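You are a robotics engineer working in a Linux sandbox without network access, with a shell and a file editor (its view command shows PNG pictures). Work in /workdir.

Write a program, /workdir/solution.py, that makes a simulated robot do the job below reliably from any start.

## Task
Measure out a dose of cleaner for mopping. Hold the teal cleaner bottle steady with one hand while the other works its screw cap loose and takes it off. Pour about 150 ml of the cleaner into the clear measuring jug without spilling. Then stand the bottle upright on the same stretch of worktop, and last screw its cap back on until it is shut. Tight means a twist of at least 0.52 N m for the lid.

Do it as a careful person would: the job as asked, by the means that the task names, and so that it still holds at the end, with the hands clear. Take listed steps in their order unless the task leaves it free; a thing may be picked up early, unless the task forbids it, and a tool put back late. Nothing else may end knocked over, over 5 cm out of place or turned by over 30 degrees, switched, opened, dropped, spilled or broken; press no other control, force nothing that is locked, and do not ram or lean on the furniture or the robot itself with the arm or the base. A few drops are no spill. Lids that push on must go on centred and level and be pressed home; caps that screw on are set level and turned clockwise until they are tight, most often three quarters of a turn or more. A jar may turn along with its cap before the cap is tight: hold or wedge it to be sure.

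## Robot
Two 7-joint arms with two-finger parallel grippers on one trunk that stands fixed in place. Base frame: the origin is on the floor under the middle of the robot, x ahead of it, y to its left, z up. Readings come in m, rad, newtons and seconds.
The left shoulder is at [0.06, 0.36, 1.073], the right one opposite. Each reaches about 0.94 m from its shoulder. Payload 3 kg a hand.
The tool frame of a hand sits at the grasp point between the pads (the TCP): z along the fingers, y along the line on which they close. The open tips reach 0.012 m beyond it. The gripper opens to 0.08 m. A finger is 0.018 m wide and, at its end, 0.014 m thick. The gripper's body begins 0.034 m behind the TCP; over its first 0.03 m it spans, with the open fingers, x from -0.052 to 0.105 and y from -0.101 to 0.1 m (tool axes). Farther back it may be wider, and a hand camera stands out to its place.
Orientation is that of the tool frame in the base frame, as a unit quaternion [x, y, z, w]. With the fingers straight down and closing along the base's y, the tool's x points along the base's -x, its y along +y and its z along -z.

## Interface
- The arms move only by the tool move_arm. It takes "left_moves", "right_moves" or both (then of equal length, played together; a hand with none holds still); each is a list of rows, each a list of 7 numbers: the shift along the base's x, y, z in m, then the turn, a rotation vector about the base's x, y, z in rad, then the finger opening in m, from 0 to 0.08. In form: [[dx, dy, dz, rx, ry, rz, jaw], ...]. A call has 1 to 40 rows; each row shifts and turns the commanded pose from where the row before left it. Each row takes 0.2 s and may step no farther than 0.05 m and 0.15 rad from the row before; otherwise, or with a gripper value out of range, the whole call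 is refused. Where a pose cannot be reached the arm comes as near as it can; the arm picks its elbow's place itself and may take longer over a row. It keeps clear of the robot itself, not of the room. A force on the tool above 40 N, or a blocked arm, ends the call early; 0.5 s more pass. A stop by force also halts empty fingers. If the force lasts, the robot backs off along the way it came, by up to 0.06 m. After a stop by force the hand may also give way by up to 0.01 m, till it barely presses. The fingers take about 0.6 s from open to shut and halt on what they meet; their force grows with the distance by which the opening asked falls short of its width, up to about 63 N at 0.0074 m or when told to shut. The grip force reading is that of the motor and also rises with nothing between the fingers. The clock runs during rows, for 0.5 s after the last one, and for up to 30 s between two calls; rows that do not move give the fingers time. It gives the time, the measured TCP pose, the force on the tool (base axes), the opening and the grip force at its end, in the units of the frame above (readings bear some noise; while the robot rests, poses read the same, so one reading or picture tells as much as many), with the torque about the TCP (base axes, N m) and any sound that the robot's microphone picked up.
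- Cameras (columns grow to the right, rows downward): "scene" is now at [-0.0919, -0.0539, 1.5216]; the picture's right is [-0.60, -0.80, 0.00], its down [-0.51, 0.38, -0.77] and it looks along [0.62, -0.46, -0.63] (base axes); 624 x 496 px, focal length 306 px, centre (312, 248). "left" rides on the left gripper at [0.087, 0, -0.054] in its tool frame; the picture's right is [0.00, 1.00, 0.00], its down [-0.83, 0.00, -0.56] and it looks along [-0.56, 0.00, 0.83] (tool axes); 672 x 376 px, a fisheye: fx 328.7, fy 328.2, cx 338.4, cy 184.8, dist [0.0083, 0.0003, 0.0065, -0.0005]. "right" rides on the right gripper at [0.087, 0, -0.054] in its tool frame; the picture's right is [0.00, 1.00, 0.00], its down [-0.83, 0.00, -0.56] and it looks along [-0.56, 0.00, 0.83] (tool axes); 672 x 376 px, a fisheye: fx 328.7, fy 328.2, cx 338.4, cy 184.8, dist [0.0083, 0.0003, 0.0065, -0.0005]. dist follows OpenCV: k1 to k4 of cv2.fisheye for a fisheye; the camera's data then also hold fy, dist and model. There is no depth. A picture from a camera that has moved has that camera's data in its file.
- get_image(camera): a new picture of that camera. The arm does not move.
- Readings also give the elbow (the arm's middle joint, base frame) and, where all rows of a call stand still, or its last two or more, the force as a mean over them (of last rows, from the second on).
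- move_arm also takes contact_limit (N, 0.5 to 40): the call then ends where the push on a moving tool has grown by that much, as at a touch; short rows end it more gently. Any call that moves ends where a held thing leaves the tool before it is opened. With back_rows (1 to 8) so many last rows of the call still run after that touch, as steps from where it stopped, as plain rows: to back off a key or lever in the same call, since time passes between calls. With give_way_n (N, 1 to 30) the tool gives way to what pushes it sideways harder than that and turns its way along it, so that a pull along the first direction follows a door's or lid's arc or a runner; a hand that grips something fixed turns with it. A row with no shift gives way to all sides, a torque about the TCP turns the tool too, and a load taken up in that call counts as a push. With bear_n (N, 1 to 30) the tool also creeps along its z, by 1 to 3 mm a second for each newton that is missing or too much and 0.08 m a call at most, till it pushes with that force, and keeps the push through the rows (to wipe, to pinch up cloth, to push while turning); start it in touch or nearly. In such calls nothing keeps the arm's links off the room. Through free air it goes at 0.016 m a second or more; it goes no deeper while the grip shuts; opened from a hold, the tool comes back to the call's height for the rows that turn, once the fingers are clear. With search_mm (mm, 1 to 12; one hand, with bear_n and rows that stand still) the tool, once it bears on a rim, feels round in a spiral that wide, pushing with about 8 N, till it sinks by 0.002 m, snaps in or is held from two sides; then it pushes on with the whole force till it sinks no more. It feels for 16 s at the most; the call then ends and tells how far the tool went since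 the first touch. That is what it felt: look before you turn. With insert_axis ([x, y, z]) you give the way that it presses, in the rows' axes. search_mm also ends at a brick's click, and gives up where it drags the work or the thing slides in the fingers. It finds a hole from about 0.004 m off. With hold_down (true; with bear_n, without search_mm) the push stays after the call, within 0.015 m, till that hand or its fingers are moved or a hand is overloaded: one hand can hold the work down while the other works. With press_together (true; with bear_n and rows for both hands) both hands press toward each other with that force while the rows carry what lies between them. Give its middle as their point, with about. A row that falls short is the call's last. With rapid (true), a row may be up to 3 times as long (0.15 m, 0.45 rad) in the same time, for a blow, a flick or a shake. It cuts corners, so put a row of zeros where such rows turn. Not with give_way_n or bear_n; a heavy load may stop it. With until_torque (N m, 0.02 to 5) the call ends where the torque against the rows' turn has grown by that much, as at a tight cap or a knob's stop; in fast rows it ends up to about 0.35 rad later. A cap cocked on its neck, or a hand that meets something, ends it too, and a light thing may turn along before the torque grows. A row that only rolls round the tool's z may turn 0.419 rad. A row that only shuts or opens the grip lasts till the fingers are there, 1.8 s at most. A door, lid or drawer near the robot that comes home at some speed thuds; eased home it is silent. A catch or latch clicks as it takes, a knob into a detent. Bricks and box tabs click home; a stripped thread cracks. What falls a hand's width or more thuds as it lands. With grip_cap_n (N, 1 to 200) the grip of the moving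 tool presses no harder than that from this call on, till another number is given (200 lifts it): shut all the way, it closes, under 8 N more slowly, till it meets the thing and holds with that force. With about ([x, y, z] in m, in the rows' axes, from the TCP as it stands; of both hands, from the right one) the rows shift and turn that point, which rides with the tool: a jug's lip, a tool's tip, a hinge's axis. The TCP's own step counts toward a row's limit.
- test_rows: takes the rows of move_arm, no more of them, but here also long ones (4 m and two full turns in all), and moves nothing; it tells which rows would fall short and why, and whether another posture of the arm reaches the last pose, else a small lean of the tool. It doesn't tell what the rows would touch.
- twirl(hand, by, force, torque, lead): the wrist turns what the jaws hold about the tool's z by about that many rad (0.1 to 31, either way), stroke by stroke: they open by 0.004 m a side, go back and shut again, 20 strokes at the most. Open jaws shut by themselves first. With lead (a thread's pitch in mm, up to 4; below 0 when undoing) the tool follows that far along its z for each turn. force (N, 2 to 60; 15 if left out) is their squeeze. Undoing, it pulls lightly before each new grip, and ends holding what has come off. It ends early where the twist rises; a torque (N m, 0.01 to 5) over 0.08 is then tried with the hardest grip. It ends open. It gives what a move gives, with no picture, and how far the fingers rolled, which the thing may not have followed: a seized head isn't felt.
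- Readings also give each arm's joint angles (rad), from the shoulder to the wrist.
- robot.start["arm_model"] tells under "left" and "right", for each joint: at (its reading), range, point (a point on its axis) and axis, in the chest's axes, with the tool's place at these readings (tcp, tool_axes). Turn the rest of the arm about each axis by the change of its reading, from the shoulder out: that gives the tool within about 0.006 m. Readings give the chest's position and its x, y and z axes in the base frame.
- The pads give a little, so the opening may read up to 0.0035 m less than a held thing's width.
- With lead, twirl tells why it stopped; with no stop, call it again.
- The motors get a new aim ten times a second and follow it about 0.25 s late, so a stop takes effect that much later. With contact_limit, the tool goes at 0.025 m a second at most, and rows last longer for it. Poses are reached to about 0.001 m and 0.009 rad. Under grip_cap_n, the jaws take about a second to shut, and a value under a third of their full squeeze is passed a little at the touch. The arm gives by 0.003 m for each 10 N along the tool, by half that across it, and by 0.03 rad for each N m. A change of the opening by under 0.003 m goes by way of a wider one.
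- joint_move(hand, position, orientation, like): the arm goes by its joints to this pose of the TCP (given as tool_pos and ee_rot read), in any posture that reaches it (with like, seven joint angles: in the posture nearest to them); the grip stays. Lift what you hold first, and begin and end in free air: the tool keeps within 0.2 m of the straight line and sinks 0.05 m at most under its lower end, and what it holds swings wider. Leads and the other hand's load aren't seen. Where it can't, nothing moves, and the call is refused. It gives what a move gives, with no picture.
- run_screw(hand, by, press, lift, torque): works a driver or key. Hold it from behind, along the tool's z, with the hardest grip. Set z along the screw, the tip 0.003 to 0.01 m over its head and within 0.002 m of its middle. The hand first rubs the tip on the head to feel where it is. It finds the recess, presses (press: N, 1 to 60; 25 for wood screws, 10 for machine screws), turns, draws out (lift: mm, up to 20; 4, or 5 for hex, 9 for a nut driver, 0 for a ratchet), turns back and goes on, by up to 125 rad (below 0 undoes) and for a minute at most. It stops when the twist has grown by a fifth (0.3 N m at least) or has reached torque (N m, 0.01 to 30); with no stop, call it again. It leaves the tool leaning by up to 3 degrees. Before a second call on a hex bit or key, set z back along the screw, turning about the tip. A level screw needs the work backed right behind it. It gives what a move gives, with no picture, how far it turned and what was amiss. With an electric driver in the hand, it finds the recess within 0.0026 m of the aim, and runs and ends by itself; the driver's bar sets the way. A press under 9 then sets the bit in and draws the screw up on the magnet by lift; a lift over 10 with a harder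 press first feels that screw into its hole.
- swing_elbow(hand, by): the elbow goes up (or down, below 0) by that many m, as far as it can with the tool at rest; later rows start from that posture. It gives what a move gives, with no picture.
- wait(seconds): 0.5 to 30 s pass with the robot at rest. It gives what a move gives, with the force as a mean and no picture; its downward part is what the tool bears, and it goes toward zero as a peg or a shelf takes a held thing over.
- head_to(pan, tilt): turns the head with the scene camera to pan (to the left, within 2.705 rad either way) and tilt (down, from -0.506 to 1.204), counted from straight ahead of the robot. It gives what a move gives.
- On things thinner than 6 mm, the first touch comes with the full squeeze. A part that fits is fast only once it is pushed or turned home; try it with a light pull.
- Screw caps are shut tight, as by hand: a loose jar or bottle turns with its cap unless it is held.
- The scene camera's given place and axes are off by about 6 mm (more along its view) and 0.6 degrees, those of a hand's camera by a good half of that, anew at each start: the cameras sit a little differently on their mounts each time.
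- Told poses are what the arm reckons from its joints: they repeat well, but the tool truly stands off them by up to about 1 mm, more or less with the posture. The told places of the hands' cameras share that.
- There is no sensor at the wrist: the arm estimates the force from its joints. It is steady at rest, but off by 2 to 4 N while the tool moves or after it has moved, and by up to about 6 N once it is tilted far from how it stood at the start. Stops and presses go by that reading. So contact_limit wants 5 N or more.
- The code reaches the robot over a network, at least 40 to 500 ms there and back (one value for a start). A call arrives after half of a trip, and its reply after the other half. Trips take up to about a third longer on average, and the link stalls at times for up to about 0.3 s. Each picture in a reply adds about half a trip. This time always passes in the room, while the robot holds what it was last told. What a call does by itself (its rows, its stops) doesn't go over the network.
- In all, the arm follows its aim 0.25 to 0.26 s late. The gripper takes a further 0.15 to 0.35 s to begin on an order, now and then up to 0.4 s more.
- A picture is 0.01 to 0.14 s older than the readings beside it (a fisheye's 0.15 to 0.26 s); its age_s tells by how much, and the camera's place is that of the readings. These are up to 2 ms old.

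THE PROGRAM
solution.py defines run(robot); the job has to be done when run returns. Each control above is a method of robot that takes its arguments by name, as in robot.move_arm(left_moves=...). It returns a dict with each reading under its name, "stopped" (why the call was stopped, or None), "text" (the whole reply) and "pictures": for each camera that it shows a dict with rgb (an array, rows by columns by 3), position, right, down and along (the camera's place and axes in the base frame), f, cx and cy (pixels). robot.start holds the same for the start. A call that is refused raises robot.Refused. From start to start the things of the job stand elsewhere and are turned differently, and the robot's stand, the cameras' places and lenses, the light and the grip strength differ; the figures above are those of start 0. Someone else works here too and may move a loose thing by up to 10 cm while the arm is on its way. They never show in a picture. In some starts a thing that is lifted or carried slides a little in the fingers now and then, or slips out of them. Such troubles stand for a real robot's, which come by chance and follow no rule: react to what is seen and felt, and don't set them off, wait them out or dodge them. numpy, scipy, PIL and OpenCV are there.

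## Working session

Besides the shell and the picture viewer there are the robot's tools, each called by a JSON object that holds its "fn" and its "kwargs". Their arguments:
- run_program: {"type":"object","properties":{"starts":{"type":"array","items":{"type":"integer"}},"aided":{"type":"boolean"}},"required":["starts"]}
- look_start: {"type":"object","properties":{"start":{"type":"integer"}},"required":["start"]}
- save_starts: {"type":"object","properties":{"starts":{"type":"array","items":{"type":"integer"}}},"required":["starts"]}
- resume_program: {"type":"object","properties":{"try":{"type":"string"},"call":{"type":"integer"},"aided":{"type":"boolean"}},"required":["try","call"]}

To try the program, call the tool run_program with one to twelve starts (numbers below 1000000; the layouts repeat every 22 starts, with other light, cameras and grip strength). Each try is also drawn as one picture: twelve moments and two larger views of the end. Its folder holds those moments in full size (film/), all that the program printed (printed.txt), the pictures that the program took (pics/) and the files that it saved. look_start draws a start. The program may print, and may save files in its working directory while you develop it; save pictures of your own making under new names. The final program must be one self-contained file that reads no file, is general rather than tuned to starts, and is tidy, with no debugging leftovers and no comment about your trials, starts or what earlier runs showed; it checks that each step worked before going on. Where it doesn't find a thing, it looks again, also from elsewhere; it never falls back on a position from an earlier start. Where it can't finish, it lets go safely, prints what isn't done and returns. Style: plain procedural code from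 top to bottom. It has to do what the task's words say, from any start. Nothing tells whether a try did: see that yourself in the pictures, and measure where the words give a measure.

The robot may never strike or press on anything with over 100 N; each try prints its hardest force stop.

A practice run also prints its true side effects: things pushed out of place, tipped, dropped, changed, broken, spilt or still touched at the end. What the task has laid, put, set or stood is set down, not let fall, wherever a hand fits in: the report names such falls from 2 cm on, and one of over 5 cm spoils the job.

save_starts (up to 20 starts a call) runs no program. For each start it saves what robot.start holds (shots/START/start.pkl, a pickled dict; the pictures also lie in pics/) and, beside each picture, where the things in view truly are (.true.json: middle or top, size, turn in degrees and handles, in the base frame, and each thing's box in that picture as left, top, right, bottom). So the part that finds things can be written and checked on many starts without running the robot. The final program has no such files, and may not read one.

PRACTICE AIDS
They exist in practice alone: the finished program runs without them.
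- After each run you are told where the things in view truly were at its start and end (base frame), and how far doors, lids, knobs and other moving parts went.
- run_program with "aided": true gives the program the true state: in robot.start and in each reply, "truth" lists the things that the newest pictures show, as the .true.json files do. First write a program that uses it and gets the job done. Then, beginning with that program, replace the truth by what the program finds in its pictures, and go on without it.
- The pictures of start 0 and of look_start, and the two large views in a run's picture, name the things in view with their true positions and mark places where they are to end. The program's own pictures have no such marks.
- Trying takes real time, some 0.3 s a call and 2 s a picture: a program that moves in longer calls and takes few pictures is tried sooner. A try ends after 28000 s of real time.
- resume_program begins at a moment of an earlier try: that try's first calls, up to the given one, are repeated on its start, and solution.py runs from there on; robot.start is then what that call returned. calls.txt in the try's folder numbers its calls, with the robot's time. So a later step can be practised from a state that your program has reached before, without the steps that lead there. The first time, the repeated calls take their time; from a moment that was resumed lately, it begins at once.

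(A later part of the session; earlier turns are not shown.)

```bash
cd /workdir && ls && ls runs | tail -5 && wc -l dev/p_*.py dev/harness.py dev/build.py && cat dev/build.py
```

```text
dev
m0.png
m1.png
m2.png
m3.png
pics
runs
shots
solution.py
start0
summ.py
032_start221
033_start221
034_start221
035_start221
036_start221
   709 dev/p_job.py
   350 dev/p_job_v1.py
   435 dev/p_job_v2.py
   531 dev/p_job_v3.py
   613 dev/p_job_v4.py
   403 dev/p_plan.py
   346 dev/p_plan_v2.py
   367 dev/p_plan_v3.py
   367 dev/p_plan_v4.py
   438 dev/p_see.py
   336 dev/p_see_v2.py
   371 dev/p_see_v3.py
   404 dev/p_see_v4.py
    78 dev/harness.py
    15 dev/build.py
  5763 total
"""build.py [steps expr] [state file] [extra file]"""
import sys,pickle,base64,zlib
s=''.join(open('dev/'+f).read() for f in('p_see.py','p_plan.py','p_job.py'))
if len(sys.argv)==1:
    import re; s=re.sub(r'(?m)^ *(note\(|pic\["dbg"\]).*\n','',s); assert 'note(' not in s and 'dbg' not in s
else:
    st=''
    if len(sys.argv)>2 and sys.argv[2]!='-':
        d=pickle.load(open(sys.argv[2],'rb')); print('resume at call',d['n'])
        d.pop('empty',None)
        st=base64.b64encode(zlib.compress(pickle.dumps(d))).decode()
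    s+=open('dev/harness.py').read()
    if len(sys.argv)>3: s+=open(sys.argv[3]).read()
    s+='\nRESUME=%r\nDEV_STEPS=%s\n'%(st,sys.argv[1])
open('solution.py','w').write(s); compile(s,'s','exec')
```

```bash
cd /workdir && cat dev/p_see.py
```

```text
from types import SimpleNamespace

import cv2
import numpy as np
from scipy.optimize import least_squares
from scipy.spatial.transform import Rotation

UP = np.array([0.0, 0.0, 1.0])
HANDS = ("left", "right")

# Shapes, as rows of: height, half width, half thickness, squareness of the section.
BODY = [(0.0, 0.047, 0.028, 2.8), (0.008, 0.0493, 0.03, 2.8), (0.148, 0.0493, 0.03, 2.8),
        (0.162, 0.048, 0.0293, 2.7), (0.178, 0.04, 0.0236, 2.7), (0.194, 0.0304, 0.022, 2.4),
        (0.206, 0.0235, 0.0213, 2.2), (0.216, 0.018, 0.018, 2.0), (0.2265, 0.017, 0.017, 2.0)]
CAPPED = np.array(BODY + [(0.2275, 0.0193, 0.0193, 2.0), (0.2505, 0.0193, 0.0193, 2.0)])
UNCAPPED = np.array(BODY + [(0.2335, 0.0163, 0.0163, 2.0)])
CAP = CAPPED[-2:] - [CAPPED[-2, 0], 0, 0, 0]
JUG_HEIGHT, JUG_FOOT, FLARE = 0.145, 0.05, 0.067      # the jug is a cone whose radius grows by FLARE
JUG_FLOOR, LIQUID_RADIUS = 0.002, 0.0477            # its floor inside
# Outline of an open finger pad as its hand camera sees it (mm, across and down).
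PAD = np.array([(49.6, -13.3), (39.2, -13.0), (36.6, -8.2), (36.1, -2.0), (38.4, 7.6),
                (45.9, 7.8), (53.9, -1.0)]) / 1000


def turn(vector):
    return Rotation.from_rotvec(vector).as_matrix()


def level(angle):
    """Level unit vectors at these azimuths."""
    return np.stack([np.cos(angle), np.sin(angle), np.zeros_like(angle)], -1)


def grid(*axes):
    return np.stack(np.meshgrid(*axes, indexing="ij"), -1).reshape(-1, len(axes))


def passing(a, b, point):
    """How near the lines from a to b come to a point."""
    way, to = b - a, point - a
    share = np.clip(np.sum(way * to, -1) / (np.sum(way * way, -1) + 1e-9), 0, 1)
    return np.linalg.norm(to - share[..., None] * way, axis=-1)


# ---------------------------------------------------------------- pictures

def lens(pic, angle):
    """How much the fisheye stretches this angle off its axis."""
    return 1 + sum(k * angle ** (2 * i + 2) for i, k in enumerate(pic["dist"]))


def project(pic, points):
    d = points - pic["position"]
    x, y, z = d @ pic["right"], d @ pic["down"], d @ pic["along"]
    if pic.get("model") == "fisheye":
        r = np.hypot(x, y) + 1e-9
        angle = np.minimum(np.arctan2(r, z), 1.5)
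        scale = angle * lens(pic, angle) / r
    else:
        scale = 1 / np.maximum(z, 1e-3)
    return np.stack([pic["cx"] + pic["f"] * x * scale,
                     pic["cy"] + pic.get("fy", pic["f"]) * y * scale], -1)


def rays(pic, pixels):
    x = (pixels[..., 0] - pic["cx"]) / pic["f"]
    y = (pixels[..., 1] - pic["cy"]) / pic.get("fy", pic["f"])
    z = np.ones_like(x)
    if pic.get("model") == "fisheye":
        r = angle = np.hypot(x, y) + 1e-9
        for _ in range(5):
            angle = r / lens(pic, angle)
        z = r / np.tan(angle)
    d = np.stack([x, y, z], -1) @ np.array([pic["right"], pic["down"], pic["along"]])
    return d / np.linalg.norm(d, axis=-1, keepdims=True)


def develop(pic):
    """Adds white-balanced colours, log brightness and a measure of dark blue to a picture."""
    rgb = cv2.GaussianBlur(pic["rgb"].astype(np.float32), (0, 0), 0.7)
    grey = rgb.mean(-1)
    white = np.median(rgb[grey > np.percentile(grey, 60)], axis=0)
    colour = rgb / white
    return dict(pic, colour=colour, bright=np.log(colour.mean(-1) + 0.03), tint=colour @ np.float32([-3, 0, 2]))


def sample(pic, image, points):
    """The image's values where these points appear; NaN outside of the picture."""
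    uv = project(pic, points).astype(np.float32)
    flat = uv.reshape(-1, uv.shape[-2], 2)
    parts = [cv2.remap(image, flat[i:i + 30000], None, cv2.INTER_LINEAR, borderValue=(np.nan,) * 4)
             for i in range(0, len(flat), 30000)]
    return np.concatenate(parts).reshape(uv.shape[:-1] + image.shape[2:])


def darker(pic, inner, outer, most):
    """By how much the inner points look darker than the outer ones, up to a limit."""
    step = sample(pic, pic["bright"], outer) - sample(pic, pic["bright"], inner)
    return np.clip(np.nan_to_num(step), -most, most)


def climb(score, best, steps):
    """Refines a maximum of score on ever finer grids."""
    around = grid(*[np.arange(-2, 3)] * len(best))
    for step in steps:
        tries = best + around * step
        scores = score(tries)
        best = tries[scores.argmax()]
    return best, scores.max()


def mount_error(pic, tcp, axes):
    """How far a hand camera sits off its told place (tool axes), from the open pads in its view."""
    edge = np.roll(PAD, -1, 0) - PAD
    line = (PAD + np.linspace(0.15, 0.85, 5)[:, None, None] * edge).reshape(-1, 2)
    out = np.tile(edge[:, ::-1] * [-1, 1] / np.linalg.norm(edge, axis=1)[:, None], (5, 1))
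    plane = np.array([(0, 1, 0), (-0.527, 0, -0.85)])
    inner, outer = [np.vstack([p, p * [-1, 1]]) @ plane for p in (line - 7e-4 * out, line + 7e-4 * out)]

    def score(shifts):
        seen = [tcp + (p - shifts[:, None]) @ axes.T for p in (inner, outer)]
        return np.tanh(darker(pic, *seen, 3.0) / 0.8).mean(-1)

    shifts = grid(*[np.arange(-0.012, 0.0121, 0.001)] * 3)
    return climb(score, shifts[score(shifts).argmax()], (5e-4, 2e-4, 1e-4))


# ---------------------------------------------------------------- fitting shapes to outlines

def teal(pic):
    """Mask of what has the colour of the bottle and its cap, with their pale edges, closed across the label."""
    red, green, blue = np.moveaxis(cv2.GaussianBlur(pic["colour"], (0, 0), 0.8) + 0.03, -1, 0)
    depth = np.sqrt(green * blue) / red * (blue > 0.8 * green) * (blue < 1.35 * green)
    core, pale = (cv2.medianBlur((depth > least).astype(np.uint8), 3) for least in (1.4, 1.1))
    for _ in range(30):
        core = cv2.dilate(core, np.ones((3, 3))) & pale
    inner = cv2.erode(core, np.ones((3, 3))) | (depth > 1.4) & core
    tint = (green + blue) / 2 - red
    near = cv2.dilate(tint * inner, np.ones((5, 5)))
    mask = ((tint > 0.4 * near) & (near > 0)).astype(np.uint8) | inner
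    return cv2.morphologyEx(mask, cv2.MORPH_CLOSE, cv2.getStructuringElement(cv2.MORPH_ELLIPSE, (15, 15)))


def blobs(mask, least):
    """Outlines of the patches of a mask, the largest first."""
    found = cv2.findContours(mask, cv2.RETR_EXTERNAL, cv2.CHAIN_APPROX_NONE)[0]
    found = sorted(found, key=cv2.contourArea, reverse=True)
    return [c[:, 0].astype(float) for c in found if cv2.contourArea(c) > least]


def outline_rays(pic, outline, count=150):
    """Rays that graze a thing: through its outline, save where the picture cuts it."""
    along = np.roll(outline, -2, 0) - np.roll(outline, 2, 0)
    outline = outline + 0.45 * along[:, ::-1] * [-1, 1] / (np.linalg.norm(along, axis=1)[:, None] + 1e-6)
    height, width = pic["bright"].shape
    outline = outline[((outline > 2) & (outline < [width - 3, height - 3])).all(1)]
    return pic["position"], rays(pic, outline[::max(1, len(outline) // count)])


def miss(view, shape, foot, axes):
    """How far each ray passes outside of a shape; below zero where it goes through."""
    eye, way = (view[0] - foot) @ axes, view[1] @ axes
    top = shape[-1, 0]

    def distance(t):
        x, y, z = np.moveaxis(eye + t[..., None] * way[:, None], -1, 0)
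        a, b, n = (np.interp(z, shape[:, 0], shape[:, k]) for k in (1, 2, 3))
        side = np.hypot(x, y) * (1 - (np.abs(x / a) ** n + np.abs(y / b) ** n + 1e-12) ** (-1 / n))
        return np.maximum(side, np.abs(z - top / 2) - top / 2)

    middle = way @ (top / 2 * UP - eye)
    for span in (top / 2 + shape[:, 1].max(), 0.012):
        t = middle[:, None] + np.linspace(-span, span, 31)
        d = distance(t)
        middle = t[np.arange(len(t)), d.argmin(1)]
    return d.min(1)


def fit(misses, guess, slack):
    """The numbers near guess that make the rays graze, and the share of rays that then do."""
    guess = np.array(guess, float)
    best = guess
    for scale in (0.008, 0.0015):
        def residual(x):
            m = misses(x) / scale
            return np.r_[np.sign(m) * np.sqrt(np.log1p(m * m)), (x - guess) / slack]
        best = least_squares(residual, best, x_scale=slack, diff_step=None, max_nfev=25, xtol=1e-5, ftol=1e-4).x
    return best, np.mean(np.abs(misses(best)) < 0.003)


def meet(lines):
    """The point nearest to these lines (eye, direction), and its greatest distance from them."""
    across = [np.eye(3) - np.outer(way, way) for _, way in lines]
    point = np.linalg.solve(sum(across) + 1e-9 * np.eye(3), sum(m @ eye for m, (eye, _) in zip(across, lines)))
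    return point, max(np.linalg.norm(m @ (point - eye)) for m, (eye, _) in zip(across, lines))


def bottle_outline(pic):
    """Outline of the largest teal patch of a picture, or None. A cap in the camera's hand is left out."""
    mask = teal(pic)
    if "cap" in pic:
        ring = 0.023 * level(np.linspace(0, 2 * np.pi, 24))
        points = pic["cap"][0] + np.vstack([ring - 0.012 * UP, ring + 0.019 * UP]) @ pic["cap"][1].T
        cv2.fillConvexPoly(mask, cv2.convexHull(project(pic, points).astype(np.int32)), 0)
    return next(iter(blobs(mask, 500)), None)


def find_bottle(pics, shape, last=None):
    """Foot and yaw of the standing bottle, or None. Without its last foot and yaw, it takes two pictures."""
    seen = [(pic, outline) for pic in pics for outline in [bottle_outline(pic)] if outline is not None]
    if len(seen) < (1 if last else 2):
        return None
    lines = [(pic["position"], rays(pic, outline.mean(0))) for pic, outline in seen]
    views = [outline_rays(pic, outline) for pic, outline in seen]
    weights = [1.0 if pic.get("model") == "fisheye" else 0.3 for pic, _ in seen]
    feet = [meet(lines)[0] - 0.12 * UP] if len(seen) > 1 else []
    guesses = []
    if last:
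        eye, way = lines[0]
        feet += [eye + way * (last[0][2] + height - eye[2]) / min(way[2], -0.2) for height in (0.11, 0.19)]
        feet = [np.r_[foot[:2], last[0][2]] for foot in feet]
        guesses = [[*last[0], last[1]]]
    guesses += [[*foot, yaw] for foot in feet for yaw in (0.0, 1.05, 2.1)]

    def misses(x):
        return np.concatenate([w * miss(v, shape, x[:3], turn(x[3] * UP)) for v, w in zip(views, weights)])

    best, share = None, 0.45
    for guess in guesses:
        found = fit(misses, guess, np.array([0.05, 0.05, 0.0005 if last else 0.05, 2.0]))
        if found[1] > share:
            best, share = found
        if last and share > 0.7:
            break
    return None if best is None else (best[:3], best[3])


def find_top(pics, shape, foot, yaw):
    """Foot of the bottle as the outline of its top alone tells it, in pictures from close by."""
    views = []
    for pic in pics:
        outline = bottle_outline(pic)
        if outline is None:
            return None
        eye, ways = outline_rays(pic, outline, 500)
        near = np.linalg.norm(np.cross(ways, foot + 0.245 * UP - eye), axis=1) < 0.027
        if near.sum() < 30:
            return None
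        views.append((eye, ways[near]))

    def misses(x):
        return 3 * np.concatenate([miss(view, shape, x, turn(yaw * UP)) for view in views])

    best, share = fit(misses, foot, np.array([0.01, 0.01, 0.003 if len(pics) > 1 else 0.0001]))
    return best if share > 0.5 else None


def find_held(pic, tcp, axes, foot):
    """How far the bottle between the fingers is up, out and tipped from this foot (tool axes), or None."""
    outline = bottle_outline(pic)
    if outline is None:
        return None
    view = outline_rays(pic, outline[outline[:, 1] < 0.72 * pic["bright"].shape[0]])
    upright = np.array([(0, 0, 1), (0, -1, 0), (1, 0, 0)])

    def misses(x):
        turned = axes @ turn([x[4], -x[2], x[5]])
        return 3 * miss(view, UNCAPPED, tcp + axes @ [x[0], x[3], x[1]] + turned @ foot, turned @ upright)

    fits = [fit(misses, np.r_[up, np.zeros(5)], np.array([0.03, 0.01, 0.2, 0.002, 0.05, 0.02])) for up in (0.0, -0.02)]
    best = min(fits, key=lambda found: np.abs(misses(found[0])).mean())
    return best[0][:3] if best[1] > 0.6 else None


def cap_misses(view, middle, axes):
    return miss(view, CAP, middle - CAP[-1, 0] / 2 * axes[:, 2], axes)


def find_held_cap(pic):
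    """Middle (tool axes) and tip of the cap between the fingers of this camera's hand, or None."""
    tcp, axes = pic["cap"]
    middle = project(pic, tcp)
    outlines = [outline for outline in blobs(teal(pic), 3000)
                if cv2.pointPolygonTest(outline.astype(np.float32), middle.tolist(), True) > -30]
    if not outlines:
        return None
    view = outline_rays(pic, outlines[0][np.linalg.norm(outlines[0] - middle, axis=1) < 125])

    def misses(x):
        return 5 * cap_misses(view, tcp + axes @ x[:3], axes @ turn([0, x[3], 0]))

    fits = [fit(misses, [0, 0, out, 0], np.array([0.01, 0.002, 0.01, 0.3])) for out in (0.003, 0.012)]
    best, share = max(fits, key=lambda found: found[1])
    pic["dbg"] = share, best
    return (best[:3], best[3]) if share > 0.5 else None


def find_loose_cap(pics, bottle):
    """The cap on the worktop of this bottle: its middle, its axis, and whether it lies with its top up; or None."""
    patches = [(cv2.contourArea(np.float32(outline)), pic, outline) for pic in pics
               for outline in blobs(teal(pic) * (pic["bright"] < -0.35), 60)]
    for area, pic, outline in sorted(patches, key=lambda patch: -patch[0]):
        eye, way = pic["position"], rays(pic, outline.mean(0))
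        far = (bottle[2] + 0.016 - eye[2]) / min(way[2], -0.01)
        place, view = eye + far * way, outline_rays(pic, outline)
        past = passing(eye, place, bottle + np.linspace(0.03, 0.22, 5)[:, None] * UP).min()
        if not 0.0006 < area * (far / pic["f"]) ** 2 < 0.0025 or far > 1.3 or past < 0.04 or len(view[1]) < 25:
            continue
        fits = []
        for rise, tip, yaw in [(0.012, 0.0, 0.0)] + [(0.02, np.pi / 2, yaw) for yaw in (0.0, 0.8, 1.6, 2.4)]:
            def misses(x):
                return 2 * cap_misses(view, x[:3], turn(x[3] * UP) @ turn([0, tip, 0]))

            best, share = fit(misses, [*place[:2], bottle[2] + rise, yaw], np.array([0.05, 0.05, 0.001, 2.0]))
            fits.append((np.abs(misses(best)).mean(), share, best[:3], np.sin(tip) * level(best[3]) + np.cos(tip) * UP))
        _, share, middle, axis = min(fits, key=lambda found: found[0])
        if share > 0.7:
            ring = level(np.linspace(0, 2 * np.pi, 24))
            hollow = darker(pic, middle + 0.0115 * UP + 0.014 * ring, middle + 0.0115 * UP + 0.018 * ring, 1.0).mean()
            pic["dbg"] = np.round([*[1e3 * f[0] for f in fits], share, hollow, area], 2)
            return middle, axis, axis[2] > 0.5 and hollow < 0.35
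    return None


def find_mouth(pic, foot):
    """Foot of the open bottle as the dark ring of its mouth tells it, or None."""
    height, radius = UNCAPPED[-1, :2]
    ring = level(np.linspace(0, 2 * np.pi, 40, endpoint=False))

    def score(spots):
        middle = np.c_[spots, np.full(len(spots), foot[2] + height)][:, None]
        return np.tanh(darker(pic, middle + (radius - 8e-4) * ring, middle + (radius + 8e-4) * ring, 3.0) / 0.6).mean(-1)

    spots = foot[:2] + grid(*[np.arange(-0.025, 0.0251, 0.001)] * 2)
    best, top = climb(score, spots[score(spots).argmax()], (4e-4, 1e-4))
    return np.r_[best, foot[2]] if top > 0.4 else None


# ---------------------------------------------------------------- worktop and jug

def find_worktop(pics, foot):
    """Front left corner of the worktop under foot and the azimuth from its front to its back."""
    length = np.arange(-0.5, 1.0, 0.02)[:, None]

    def front(tries):
        inward, right = level(tries[:, :1]), level(tries[:, :1] - np.pi / 2)
        line = foot - tries[:, 1, None, None] * inward + length * right
        return sum(darker(p, edge - 0.005 * inward, edge + 0.005 * inward, 0.2).mean(-1)
                   for p in pics for edge in (line, line - 0.03 * UP))

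    tries = grid(np.arange(-1.2, 1.2, 0.012), np.arange(0.015, 0.45, 0.005))
    (angle, depth), front_score = climb(front, tries[front(tries).argmax()], (0.002, 0.001))
    inward, left = level(angle), level(angle + np.pi / 2)
    corners = foot - depth * inward + np.arange(0.02, 0.75, 0.003)[:, None] * left
    line = corners[:, None] + np.arange(0.02, 0.55, 0.01)[:, None] * inward
    ends = sum(darker(p, line + 0.008 * left, line - 0.008 * left, 0.2).mean(-1) for p in pics)
    return corners[ends.argmax()], angle, front_score, ends.max()


def cone_edges(pic, feet, radius, heights, pixels):
    """Points just inside and just outside the outline of flaring cones: foot, far rim and flanks."""
    to_eye = pic["position"] - feet
    facing = np.arctan2(to_eye[:, 1], to_eye[:, 0])[:, None]
    graze = np.arccos(np.clip((radius + FLARE * to_eye[:, 2]) / np.hypot(*to_eye[:, :2].T), 0, 0.95))[:, None]
    arc, rise = np.linspace(-1, 1, 16), np.linspace(0.05, 0.9, 12)
    out = level(facing + np.hstack([graze * arc, np.pi + (np.pi - graze) * arc, graze + 0 * rise, -graze + 0 * rise]))
    height = np.r_[0 * arc, 1 + 0 * arc, rise, rise][:, None] * np.reshape(heights, (-1, 1, 1))
    points = feet[:, None] + (radius + FLARE * height) * out + height * UP
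    sight = points - pic["position"]
    normal = np.cross(sight, np.cross(UP, out))
    normal[:, 32:] = out[:, 32:]
    normal *= np.sign(np.sum(normal * (points - points.mean(1, keepdims=True)), -1, keepdims=True))
    step = normal * (np.linalg.norm(sight, axis=-1) / np.linalg.norm(normal, axis=-1))[..., None] * pixels / pic["f"]
    return points - step, points + step


def liquid_edges(pic, floors, depths, pixels):
    """By how much it looks more like the liquid inside its outline than outside, point by point."""
    inner, outer = cone_edges(pic, floors, LIQUID_RADIUS, depths, pixels)
    return np.clip(np.nan_to_num(sample(pic, pic["tint"], inner) - sample(pic, pic["tint"], outer)), -1, 1)


def find_jug(pics, places, ml=0.0):
    """Of these places, the one where the faint outline of the jug and what is in it show best, and how well."""
    def score(spots):
        feet = np.c_[spots, np.full(len(spots), places[0, 2])]
        contrasts = [darker(pic, *cone_edges(pic, feet, JUG_FOOT, JUG_HEIGHT, 2.0), 1.0) for pic in pics]
        glass = np.mean([np.clip(c / 0.06, -1, 1) * (np.abs(c) < 0.4) for c in contrasts], (0, 2))
        if ml < 15:
            return glass
        depth = 1e-6 * ml / (np.pi * LIQUID_RADIUS ** 2)
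        return glass + np.mean([liquid_edges(pic, feet + JUG_FLOOR * UP, depth, 4.0) for pic in pics], (0, 2))

    scores = score(places[:, :2])
    best, top = climb(score, places[scores.argmax(), :2], (0.002, 0.0007))
    rival = scores[np.linalg.norm(places[:, :2] - best, axis=1) > 0.04].max(initial=0)
    return np.r_[best, places[0, 2]], top, rival


def liquid_depth(pic, floor, depth):
    """Refines the liquid's depth by the places where its outline is steepest."""
    best, share = np.r_[floor, depth], np.linspace(0, 1, 33)[:, None]
    for _ in range(3):
        inner, outer = (edge[0] for edge in cone_edges(pic, best[None, :3], LIQUID_RADIUS, best[3], 4.0))
        red = sample(pic, pic["colour"], inner + share[..., None] * (outer - inner))[..., 0]
        steep = np.clip(np.nan_to_num(np.diff(red, axis=0)), 1e-4, None) ** 3
        begin, across = project(pic, inner), project(pic, outer) - project(pic, inner)
        edge = begin + across * ((steep * (share[1:] + share[:-1]) / 2).sum(0) / steep.sum(0))[:, None]

        def residual(x):
            outline = project(pic, cone_edges(pic, x[None, :3], LIQUID_RADIUS, x[3], 0.0)[0][0])
            return np.sum((outline - edge) * across, 1) / np.linalg.norm(across, axis=1) * np.r_[[1.0] * 32, [0.5] * 24]

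        best = least_squares(residual, best, loss="soft_l1", f_scale=0.4, x_scale=0.001).x
    return best[3]


def find_liquid(pic, jug):
    """Millilitres in the jug: from the outline of the dark liquid, or from the size of a first blue puddle."""
    red, _, blue = np.moveaxis(pic["colour"], -1, 0)
    floor, sight = jug + JUG_FLOOR * UP, jug - pic["position"]
    facing = np.arctan2(sight[1], sight[0])
    frame = np.array([level(facing), level(facing + np.pi / 2), 3 * sight / np.linalg.norm(sight)])

    def edges(tries):
        return liquid_edges(pic, floor + tries[:, :3] @ frame, np.abs(tries[:, 3]), 1.2)

    def score(tries):
        return edges(tries) @ np.r_[[1.0] * 32, [0.25] * 24]

    tries = grid(np.arange(-0.02, 0.0201, 0.002), np.arange(-0.012, 0.0121, 0.002), [0], np.arange(0, 0.06, 0.0015))
    best, _ = climb(score, tries[score(tries).argmax()], (0.001, 0.001, 5e-4))
    if abs(best[3]) > 0.004 and np.mean(edges(best[None]) > 0.15) > 0.7:
        depth = liquid_depth(pic, floor + best[:3] @ frame, abs(best[3]))
        return 1e6 * np.pi * depth * (LIQUID_RADIUS + FLARE * depth / 2) ** 2
    spots = grid(*[np.linspace(-1, 1, 41)] * 2, [0])
    spots = floor + 0.055 * spots[np.linalg.norm(spots, axis=1) < 1]
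    return 27 * np.mean(sample(pic, blue - 1.3 * red, spots) > 0.03)
```

```bash
cd /workdir && cat dev/p_plan.py
```

```text
# ---------------------------------------------------------------- arms and the room

CAMERA = np.array([0.087, 0.0, -0.054])
CAMERA_DIP = 0.597
# Balls that cover a hand: x, y, z in tool axes, and radius.
HAND_BALLS = np.array([(0, 0.045, -0.008, 0.02), (0, -0.045, -0.008, 0.02), (0, 0, -0.004, 0.022),
                       (0, 0.068, -0.068, 0.039), (0, -0.068, -0.068, 0.039), (0, 0, -0.075, 0.042),
                       (0.087, 0, -0.054, 0.022), (0, 0, -0.13, 0.055), (0, 0, -0.2, 0.062)])
RADII = np.r_[HAND_BALLS[:, 3], 0.07, 0.055, 0.07, 0.07, 0.075, 0.075, 0.075, 0.085, 0.08, 0.08, 0.08, 0.08]
JUG_REACH = 0.108       # from the jug's axis to the end of its handle
FREE_DEPTH = 0.275      # behind this, the worktop is taken to be full of other things
CAP_GRIP = 0.241        # height of the TCP on the cap, over the bottle's foot
BODY_GRIP = 0.105       # height of the TCP on the body
BODY_BACK = 0.018       # the short fingers hold the bottle this far from its axis
STAND_OFF = 0.07        # the holding hand comes in from this far
HOVER = 0.045           # the hand for the cap comes down from this far
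NECK = 0.016
MOUTH = 0.248
LIFT = 0.02             # the open bottle is carried this high
QUARTER_TURN = np.radians([66, 140])        # pitches of the hand between which it tips a loose cap over
# The lip's way into the pour: tilt in degrees, distance short of the jug's axis, height over the worktop.
LIP_WAY = np.array([(0, 0.19, MOUTH + LIFT), (15, 0.155, 0.278), (30, 0.115, 0.284), (45, 0.077, 0.281),
                    (55, 0.048, 0.271), (65, 0.025, 0.25), (75, 0.015, 0.218), (82, 0.016, 0.198),
                    (92, 0.018, 0.187)])


def other(hand):
    return HANDS[hand == "left"]


def wrap(angle, period=2 * np.pi):
    return (angle + period / 2) % period - period / 2


def carried(axes, vector):
    return (axes @ np.asarray(vector)[..., None])[..., 0]


def hand_axes(azimuth, pitch, side):
    """Tool axes for fingers that point along azimuth and pitch; side 1 has the camera above, -1 below."""
    azimuth, pitch, side = (v[..., None] for v in np.broadcast_arrays(azimuth, pitch, side))
    z = level(azimuth[..., 0]) * np.cos(pitch) - UP * np.sin(pitch)
    y = level(azimuth[..., 0] - np.pi / 2) * side
    return np.stack([np.cross(y, z), y, z], -1)


def chain(arm, q):
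    """TCP, tool axes, and a point and the axis of each joint, for rows of joint angles."""
    axes, shift = np.tile(np.eye(3), (len(q), 1, 1)), np.tile(arm["chest"], (len(q), 1))
    points, spins = [], []
    for i, (point, axis) in enumerate(zip(arm["point"], arm["axis"])):
        points.append(axes @ point + shift)
        spins.append(axes @ axis)
        cross = np.cross(np.eye(3), axis / np.linalg.norm(axis))
        angle = (q[:, i] - arm["at"][i])[:, None, None]
        axes = axes @ (np.eye(3) + np.sin(angle) * cross + (1 - np.cos(angle)) * (cross @ cross))
        shift = points[-1] - axes @ point
    return axes @ arm["tcp"] + shift, axes @ arm["tool_axes"].T, np.stack(points, 1), np.stack(spins, 1)


def solve(arm, q, tcp, axes, rounds):
    """Joint angles near q for these poses, eased away from their limits, and the error that is left."""
    low, high = arm["range"].T
    for k in range(rounds + 1):
        at, now, points, spins = chain(arm, q)
        error = np.c_[tcp - at, 0.3 * Rotation.from_matrix(axes @ now.swapaxes(1, 2)).as_rotvec()]
        if k == rounds:
            return q, np.linalg.norm(error, axis=1)
        columns = np.concatenate([np.cross(spins, at[:, None] - points), 0.3 * spins], 2)
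        jacobian = columns.swapaxes(1, 2)
        ease = -0.15 * ((2 * q - low - high) / (high - low)) ** 5 * (k < rounds - 2)
        wanted = (error - carried(jacobian, ease))[..., None]
        step = ease + (columns @ np.linalg.solve(jacobian @ columns + 2e-4 * np.eye(6), wanted))[..., 0]
        q = np.clip(q + step * np.minimum(1, 0.5 / (np.abs(step).max(1, keepdims=True) + 1e-9)), low, high)


def hand_balls(tcp, axes):
    return tcp[..., None, :] + HAND_BALLS[:, :3] @ axes.swapaxes(-1, -2)


def arm_balls(arm, q):
    """Centres of balls that cover the arm, in the order of RADII."""
    tcp, axes, points, spins = chain(arm, q.reshape(-1, 7))
    shoulder, elbow, wrist = points[:, 1], points[:, 3], points[:, 5]
    flank = wrist + 0.075 * arm["axis"][0, 2] * spins[:, 5]
    bulges = [flank, flank - 0.12 * arm["axis"][0, 2] * spins[:, 4], elbow + 0.06 * spins[:, 3],
              elbow - 0.06 * spins[:, 3], shoulder + 0.07 * spins[:, 1], shoulder - 0.07 * spins[:, 1]]
    links = [wrist, (2 * wrist + elbow) / 3, (wrist + 2 * elbow) / 3, elbow, (elbow + shoulder) / 2, shoulder]
    return np.concatenate([hand_balls(tcp, axes), np.stack(bulges + links, 1)], 1).reshape(q.shape[:-1] + (-1, 3))


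def on_worktop(room, points):
    """Distance from the worktop's left end, depth behind its front edge and height over it."""
    d = points - room["corner"]
    return d @ level(room["inward"] - np.pi / 2), d @ level(room["inward"]), d[..., 2]


def worktop_places(room, along, depth):
    return room["corner"] + np.c_[along, depth] @ [level(room["inward"] - np.pi / 2), level(room["inward"])]


def free_depth(room, along):
    """How far back the worktop is free: deeper where the jug or the bottle stands, or a fallen cap lies."""
    free = FREE_DEPTH
    for thing, more in [(room["jug"], 0.0), (room["bottle"], 0.08)] + [(cap, 0.1) for cap in room.get("caps", [])]:
        its_along, its_depth, _ = on_worktop(room, thing)
        free = np.maximum(free, its_depth + more - 0.7 * np.maximum(np.abs(along - its_along) - 0.1, 0))
    return free


def clearance(room, balls, bottle=None, other_arm=None):
    """The least room that an arm's balls have from the furniture, the jug, the bottle and the other arm."""
    def beyond(a, b):
        return np.hypot(np.maximum(a, 0), np.maximum(b, 0)) + np.minimum(np.maximum(a, b), 0)

    radii = RADII[:balls.shape[-2]]
    along, depth, height = on_worktop(room, balls)
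    gaps = [along + 0.22, 0.58 - depth, beyond(-depth, height), beyond(free_depth(room, along) - depth, height - 0.245)]
    stands = [(room["jug"], room.get("jug_reach", JUG_REACH), JUG_HEIGHT)]
    if bottle is not None:
        stands += [(foot, *size) for foot in np.atleast_2d(bottle) for size in ((0.05, 0.17), (0.022, 0.251))]
    for foot, radius, top in stands:
        gaps.append(beyond(np.linalg.norm((balls - foot)[..., :2], axis=-1) - radius, balls[..., 2] - foot[2] - top))
    if other_arm is not None:
        for centres in other_arm.reshape(-1, len(RADII), 3):
            gaps.append((np.linalg.norm(balls[..., None, :] - centres, axis=-1) - RADII).min(-1) - 0.015)
    return (np.min(gaps, 0) - radii).min(-1)


def cramped(gap):
    """A cost that rises as room runs out; what would touch is ruled out."""
    return np.clip(1 - gap / 0.05, 0, None) ** 2 + 100.0 * (gap < 0)


def strain(arm, q):
    """A cost for joints near their limits, a stretched elbow and a straight wrist."""
    low, high = arm["range"].T
    near = np.c_[np.minimum(q - low, high - q) / 0.6, (q[:, 3] - 0.45) / 0.7, np.abs(q[:, 5]) / 0.6]
    return 2 * (np.clip(1 - near, 0, None) ** 2).sum(1)


def best_ways(arm, room, tcps, axes, costs, bottle=None, other_arm=None, start=None):
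    """Ranks ways (rows of poses) by how well the arm follows them: a list of (cost, index, joint angles).

    Without start, each way is tried from several postures.
    """
    shoulder = arm["chest"] + arm["point"][1]
    wrists = tcps - 0.207 * axes[..., 2]
    rough = costs + cramped(clearance(room, hand_balls(tcps, axes), bottle, other_arm).min(1))
    rough += 100.0 * (np.linalg.norm(wrists - shoulder, axis=-1).max(1) > 0.805)
    index = np.argsort(rough)[:min(400, np.sum(rough < 100))]
    if not len(index):
        return []
    if start is None:
        seeds = np.array([(0, 0.3, 0, 1.7, j5, 1.2, j7) for j5 in (-1.5, 1.5) for j7 in (-2.3, 0.7)])
        index, q = np.repeat(index, len(seeds)), np.tile(seeds, (len(index), 1))
        aim = wrists[index, 0] - shoulder
        q[:, 0] = np.arctan2(aim[:, 1], aim[:, 0]) * arm["axis"][0, 2]
    else:
        q = np.tile(start, (len(index), 1))
    joints, worst = np.zeros((len(q), 0, 7)), np.zeros(len(q))
    for k in range(tcps.shape[1]):
        last = q
        q, error = solve(arm, q, tcps[index, k], axes[index, k], 7 if k else 30)
        balls = arm_balls(arm, q)
        fellow = (np.linalg.norm(balls - shoulder * [1, -1, 1], axis=-1) - RADII).min(1) - 0.145
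        cost = strain(arm, q) + cramped(np.minimum(clearance(room, balls, bottle, other_arm), fellow))
        keep = (error < 0.003) & (cost < 100) & ((np.abs(q - last).max(1) < 1.2) | (k == 0))
        joints = np.concatenate([joints, q[:, None]], 1)[keep]
        index, q, worst = index[keep], q[keep], np.maximum(worst, cost)[keep]
        if not len(index):
            return []
    total = worst + costs[index]
    return [(total[i], index[i], joints[i]) for i in np.argsort(total)]


# ---------------------------------------------------------------- planning the job

def hold_pose(foot, azimuth):
    """TCP and tool axes that hold the upright bottle from its narrow side."""
    axes = hand_axes(azimuth, 0.0, 1)
    return foot + BODY_GRIP * UP - BODY_BACK * axes[..., 2], axes


def pour_pose(jug, heading, tilt):
    """The bottle's foot, and its turn from upright, when tilted (degrees) along heading over the jug."""
    short, height = (np.interp(tilt, LIP_WAY[:, 0], LIP_WAY[:, k]) for k in (1, 2))
    tip = turn(np.radians(tilt) * level(heading + np.pi / 2))
    lip = jug - short * level(heading) + height * UP
    return lip - carried(tip, MOUTH * UP + NECK * level(heading)), tip


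def carry_way(room, spot, azimuth, heading, roll, count=6):
    """Feet and azimuths of the upright bottle from over its spot to where the pour begins, well clear of the jug."""
    centre = room["jug"] + LIFT * UP
    begin, end = spot - room["jug"], pour_pose(room["jug"], heading, 0)[0] - centre
    least = np.minimum(np.linalg.norm(begin, axis=-1, keepdims=True), 0.195)
    swing = wrap(heading + roll * np.pi / 2 - azimuth)
    line = [(begin + share * (end - begin), azimuth + share * swing) for share in np.linspace(0, 1, count)]
    return [(centre + foot * np.maximum(least / np.linalg.norm(foot, axis=-1, keepdims=True), 1), turned)
            for foot, turned in line]


def pour_way(room, spot, azimuth, heading, roll):
    """Poses of the holding hand from the bottle's spot into the pour."""
    poses = [hold_pose(*stand) for stand in carry_way(room, spot, azimuth, heading, roll)]
    grip, upright = hold_pose(np.zeros(3), heading + roll * np.pi / 2)
    for tilt in (25, 50, 70, 90):
        foot, tip = pour_pose(room["jug"], heading, tilt)
        poses.append((foot + carried(tip, grip), tip @ upright))
    return poses


def stacked(poses):
    return np.stack([p[0] for p in poses], -2), np.stack([p[1] for p in poses], -3)


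def from_shoulder(arm, points):
    """Azimuth of these points as seen from the arm's shoulder."""
    aim = points - arm["chest"] - arm["point"][1]
    return np.arctan2(aim[..., 1], aim[..., 0])


def cap_ways(arm, room, spots, other_arm=None):
    """Ways down onto the cap of a bottle at these spots, with the wrist in the middle of its range."""
    axes = hand_axes(from_shoulder(arm, spots) + np.pi / 4 * arm["axis"][0, 2], np.pi / 2, -1)
    poses = [(spots + (CAP_GRIP + over) * UP, axes) for over in (HOVER, 0.0)]
    return best_ways(arm, room, *stacked(poses), np.zeros(len(spots)), other_arm=other_arm)


def watch_ways(arm, room, plan, pouring):
    """Poses from which this hand's camera sees jug and lip past the pouring arm, whose balls are given."""
    heading = plan["heading"]
    feet = np.array([foot for foot, _ in carry_way(room, plan["spot"], 0.0, heading, plan["roll"], 16)])
    around, dip, far, aside = grid(np.radians(np.arange(0, 360, 8)), [0.35, 0.45, 0.55, 0.65, 0.8], [0.29, 0.33, 0.38],
                                   [-0.55, 0.55]).T
    eye = room["jug"] + 0.09 * UP + far[:, None] * (np.sin(dip)[:, None] * UP - np.cos(dip)[:, None] * level(around))
    axes = hand_axes(around, dip + CAMERA_DIP, -1)
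    axes = turn(aside[:, None] * carried(axes, (-np.cos(CAMERA_DIP), 0, -np.sin(CAMERA_DIP)))) @ axes
    tcp = eye - carried(axes, CAMERA)
    leaning = [pour_pose(room["jug"], heading, tilt) for tilt in (15, 30, 45, 60, 75)]
    body = np.vstack([foot + np.linspace(0.02, 0.22, 6)[:, None] * tip[:, 2] for foot, tip in leaning])
    blockers, sizes = np.vstack([pouring[-2], pouring[-1], body[-6:-1]]), np.r_[RADII, RADII, [0.045] * 5]
    sight = (passing(eye[:, None], room["jug"] + 0.02 * UP, blockers) - sizes).min(1)
    swept = np.vstack([body, *[feet + height * UP for height in (0.1, 0.16, 0.22)]])
    apart = (np.linalg.norm(hand_balls(tcp, axes)[:, :, None] - swept, axis=-1).min(2) - HAND_BALLS[:, 3]).min(1) - 0.065
    along, depth, _ = on_worktop(room, tcp)
    costs = (cramped(sight - 0.04) + cramped(apart) + 0.5 * np.abs(np.cos(around - heading)) + 12 * (dip - 0.45) ** 2
             + 5 * (far - 0.29) + 0.3 * ((along > 0.72) | (depth < 0.04)))
    return best_ways(arm, room, tcp[:, None], axes[:, None], costs, feet, pouring)


def least_costs(ways):
    """For each index among these ranked ways, its least cost and its joint angles."""
    return {index: (cost, q) for cost, index, q in ways[::-1]}


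def holding_plans(arms, room, holder, spots, held):
    """For each heading from which this hand can pour, its best ways to get there from one of the spots."""
    headings, rolls = grid(room["inward"] + np.radians(np.arange(-150, 151, 10)), [-1, 1]).T
    ends = pour_pose(room["jug"], headings, 0)[0]
    along, depth, _ = on_worktop(room, ends)
    exposed = 2.0 * ((depth < 0.045) | (along > 0.72)) + 100.0 * (depth > free_depth(room, along) - 0.05)
    tipping = pour_way(room, ends - LIFT * UP, headings, headings, rolls)[-5:]
    pouring = least_costs(best_ways(arms[holder], room, *stacked(tipping), exposed))
    capping = {0: (0.0, None)} if held else least_costs(cap_ways(arms[other(holder)], room, spots))
    if not pouring or not capping:
        return []
    choices = grid(sorted(capping), sorted(pouring), [0] if held else [-0.8, -0.4, 0, 0.4, 0.8])
    place, way = choices[:, :2].astype(int).T
    spot, end, heading, roll = spots[place], ends[way], headings[way], rolls[way]
    azimuth = np.full(len(spot), held[1]) if held else heading + roll * np.pi / 2 - choices[:, 2]
    costs = (np.array([capping[i][0] + pouring[k][0] for i, k in zip(place, way)])
             + 100.0 * (passing(spot, end, room["jug"]) < 0.1) + 0.1 * np.abs(wrap(heading + roll * np.pi / 2 - azimuth))
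             + 0.3 * np.linalg.norm(spot - room["bottle"], axis=1) + 2.0 * np.linalg.norm(end - spot, axis=1))
    tcp, axes = hold_pose(spot, azimuth)
    poses = [(tcp - STAND_OFF * axes[..., 2], axes), (tcp, axes)] + pour_way(room, spot, azimuth, heading, roll)
    ways = least_costs(best_ways(arms[holder], room, *stacked(poses[2:] if held else poses), costs, start=held and held[0]))
    ranked = sorted(ways, key=lambda i: ways[i][0])
    return [dict(cost=ways[i][0], joints=ways[i][1], holder=holder, capper=other(holder), spot=spot[i],
                 azimuth=azimuth[i], heading=heading[i], roll=roll[i])
            for k in pouring for i in [i for i in ranked if way[i] == k][:4]]


def plan_job(arms, room, holders=HANDS, held=None):
    """Ranks plans: the hand that holds, the spot where the bottle is opened and shut, and the way to pour.

    With held (joint angles and azimuth) the bottle is in the hand already and keeps its spot.
    """
    bottle, jug = room["bottle"], room["jug"]
    spots = worktop_places(room, *grid(np.arange(0.09, 0.69, 0.03), [0.08, 0.12, 0.16]).T)
    spots = spots[(passing(bottle, spots, jug) > min(0.165, np.linalg.norm(bottle - jug) - 0.003))
                  & (np.linalg.norm(spots - jug, axis=1) > 0.18)]
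    plans = [plan for holder in holders for plan in holding_plans(arms, room, holder, bottle[None] if held else spots, held)]
    whole = []
    for plan in sorted(plans, key=lambda plan: plan["cost"]):
        if len(whole) >= 4 and plan["cost"] > min(p["cost"] for p in whole) - 0.3:
            break
        arm, balls = arms[plan["capper"]], arm_balls(arms[plan["holder"]], plan["joints"])
        capping = [(0.0, 0, [None])] if held else cap_ways(arm, room, plan["spot"][None], balls[:2])
        watching = capping and watch_ways(arm, room, plan, balls)
        if watching:
            cost = plan["cost"] + 0.5 * capping[0][0] + 0.5 * watching[0][0]
            whole.append(dict(plan, cost=cost, over_cap=capping[0][2][0], watch=watching[0][2][0]))
    return sorted(whole, key=lambda plan: plan["cost"])


def plan_fetch(arms, room, foot, yaw, plan):
    """The hand and the way that take the bottle by its cap to the planned spot and, if they can, turn it."""
    needed = wrap(plan["azimuth"] - yaw, np.pi)
    options = []
    for hand, arm in arms.items():
        aside, pitch, by = grid(np.radians(np.arange(-180, 180, 20)), np.radians([90, 70, 50, 30]),
                                [needed, needed - np.copysign(np.pi, needed), 0.0]).T
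        azimuth = from_shoulder(arm, foot) + aside
        poses = [(foot + share * (plan["spot"] - foot) + CAP_GRIP * UP + 0 * by[:, None],
                  hand_axes(azimuth + max(0, 1.25 * share - 0.25) * by, pitch, -1)) for share in np.linspace(0, 1, 6)]
        ends = [(tcp - HOVER * axes[..., 2], axes) for tcp, axes in (poses[0], poses[-1])]
        tcps, axes = stacked(ends[:1] + poses + ends[1:])
        unturned = np.abs(wrap(by - needed, np.pi)) > 0.1
        costs = 0.1 * np.abs(by) + 0.6 * (np.pi / 2 - pitch) + 2.0 * unturned + 0.05 * np.abs(aside)
        costs += 100.0 * (unturned & (np.linalg.norm(plan["spot"] - foot) < 0.03))
        for cost, i, joints in best_ways(arm, room, tcps, axes, costs)[:1]:
            options.append(dict(cost=cost, hand=hand, joints=joints, tcps=tcps[i], axes=axes[i]))
    return min(options, key=lambda option: option["cost"], default=None)


def plan_pick(arms, room, capper, middle, axis):
    """The hand and the way from high up onto a loose cap: the capper straight down, or the other one leaning."""
    azimuth, pitch = grid(np.radians(np.arange(0, 360, 15)), np.radians([90, 110, 130])).T
    if axis[2] < 0.5:
        azimuth = np.arctan2(axis[1], axis[0]) + np.pi * (azimuth > np.pi)
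    axes = hand_axes(azimuth, pitch, -1)
    poses = stacked([(middle + 0.02 * UP - back * axes[..., 2], axes) for back in (0.24, 0.12, 0.0)])
    options, narrow = [], dict(room, caps=[middle], jug_reach=0.075)
    for hand, arm in arms.items():
        costs = 9 * (pitch - pitch.min()) if hand == capper else 9 * (1 + pitch.max() - pitch)
        costs += 0.2 * np.abs(wrap(azimuth - room["inward"]))
        for cost, i, joints in best_ways(arm, narrow, *poses, costs, room["bottle"])[:1]:
            options.append(dict(cost=cost, hand=hand, joints=joints, pitch=pitch[i], axes=axes[i]))
    return min(options, key=lambda option: option["cost"], default=None)


def plan_rest(arms, room, capper, hand, pitches):
    """Azimuth and joint angles for this hand at these pitches, low over a free place within the capper's reach."""
    along, depth, azimuth = grid(np.arange(0.08, 0.7, 0.03), [0.07, 0.11, 0.16], np.radians(np.arange(0, 360, 20))).T
    tcp = worktop_places(room, along, depth) + 0.05 * UP
    far = np.linalg.norm(tcp - arms[capper]["chest"] - arms[capper]["point"][1], axis=1)
    poses = stacked([(tcp, hand_axes(azimuth, pitch, -1)) for pitch in pitches])
    ways = best_ways(arms[hand], room, *poses, far - 3 * depth + 100.0 * (far > 0.74), room["bottle"])
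    return (azimuth[ways[0][1]], ways[0][2]) if ways else None


def plan_shutting(arms, room, yaw):
    """The hands for shutting the bottle where it stands; if it can be, with a capper that has room to tip a cap."""
    tcp, axes = hold_pose(room["bottle"], yaw + np.array([0, np.pi]))
    poses = stacked([(tcp - STAND_OFF * axes[..., 2], axes), (tcp, axes)])
    options = []
    for holder, capper in (HANDS, HANDS[::-1]):
        for cost, _, joints in best_ways(arms[holder], room, *poses, np.zeros(2))[:1]:
            cost += 20.0 * (plan_rest(arms, room, capper, capper, [np.pi / 2, *QUARTER_TURN]) is None)
            for more, _, over in cap_ways(arms[capper], room, room["bottle"][None], arm_balls(arms[holder], joints))[:1]:
                options.append(dict(cost=cost + more, holder=holder, capper=capper, joints=joints, over_cap=over[0]))
    return min(options, key=lambda option: option["cost"], default=None)


def parking(arm, room, q, bottle, other_arm):
    """Joint angles, near q, with the hand high up and out of the way of the other arm's balls."""
    azimuth, far, high = grid(np.radians(np.arange(-90, 91, 15)), [0.3, 0.38, 0.46], [0.27, 0.36]).T
    tcp = arm["chest"] + arm["point"][1] + far[:, None] * level(azimuth) + high[:, None] * UP
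    costs = np.linalg.norm(tcp - chain(arm, q[None])[0], axis=1)
    ways = best_ways(arm, room, tcp[:, None], hand_axes(azimuth, np.pi / 2, -1)[:, None], costs, bottle, other_arm)
    return ways[0][2][0] if ways else None


def route(arm, room, start, goal, bottle, other_arm, seed=0):
    """Corners of a free way through joint space from start to goal, or None."""
    def gaps(q):
        balls = arm_balls(arm, q)
        hand = balls[..., :len(HAND_BALLS), :]
        own = np.minimum(np.linalg.norm((hand - balls[..., -1:, :])[..., :2], axis=-1) - 0.17, hand[..., 0] - 0.1)
        return np.minimum(clearance(room, balls, bottle, other_arm), np.minimum(own, hand[..., 2] - room["corner"][2]).min(-1))

    random = np.random.default_rng(seed)
    share = np.linspace(0, 1, 9)[1:, None]
    ends = gaps(np.array([start, goal]))
    ramp = np.minimum(np.minimum(ends[0] + np.linspace(0, 0.2, 24), ends[1] + np.linspace(0.2, 0, 24)), 0.025)
    best = start + np.array([[1 / 3], [2 / 3]]) * (goal - start)
    if not seed and (gaps(np.linspace(start, goal, 25)[1:]) > ramp - 0.003).all():
        return [start, goal]
    for count, spread in [(700, 0.6)] + [(150, spread) for spread in (0.4, 0.3, 0.25, 0.2, 0.15, 0.15, 0.1, 0.1)]:
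        noise = 0.7 * random.normal(size=(count, 1, 7)) + 0.7 * random.normal(size=(count, 2, 7))
        vias = np.clip(best + noise * np.linspace(0, spread, count)[:, None, None], *(arm["range"] + [0.1, -0.1]).T)
        corners = np.concatenate([np.tile(start, (count, 1, 1)), vias, np.tile(goal, (count, 1, 1))], 1)
        legs = np.diff(corners, axis=1)
        gap = gaps((corners[:, :-1, None] + share * legs[:, :, None]).reshape(count, 24, 7))
        lack = np.maximum(ramp - gap, 0).max(1)
        costs = np.linalg.norm(legs, axis=-1).sum(1) + 4 * (np.clip(1 - gap / 0.06, 0, None) ** 2).mean(1)
        costs += lack * 15 / spread
        best, short = vias[costs.argmin()], lack[costs.argmin()]
    return [start, *best, goal] if short < 0.012 else None
```

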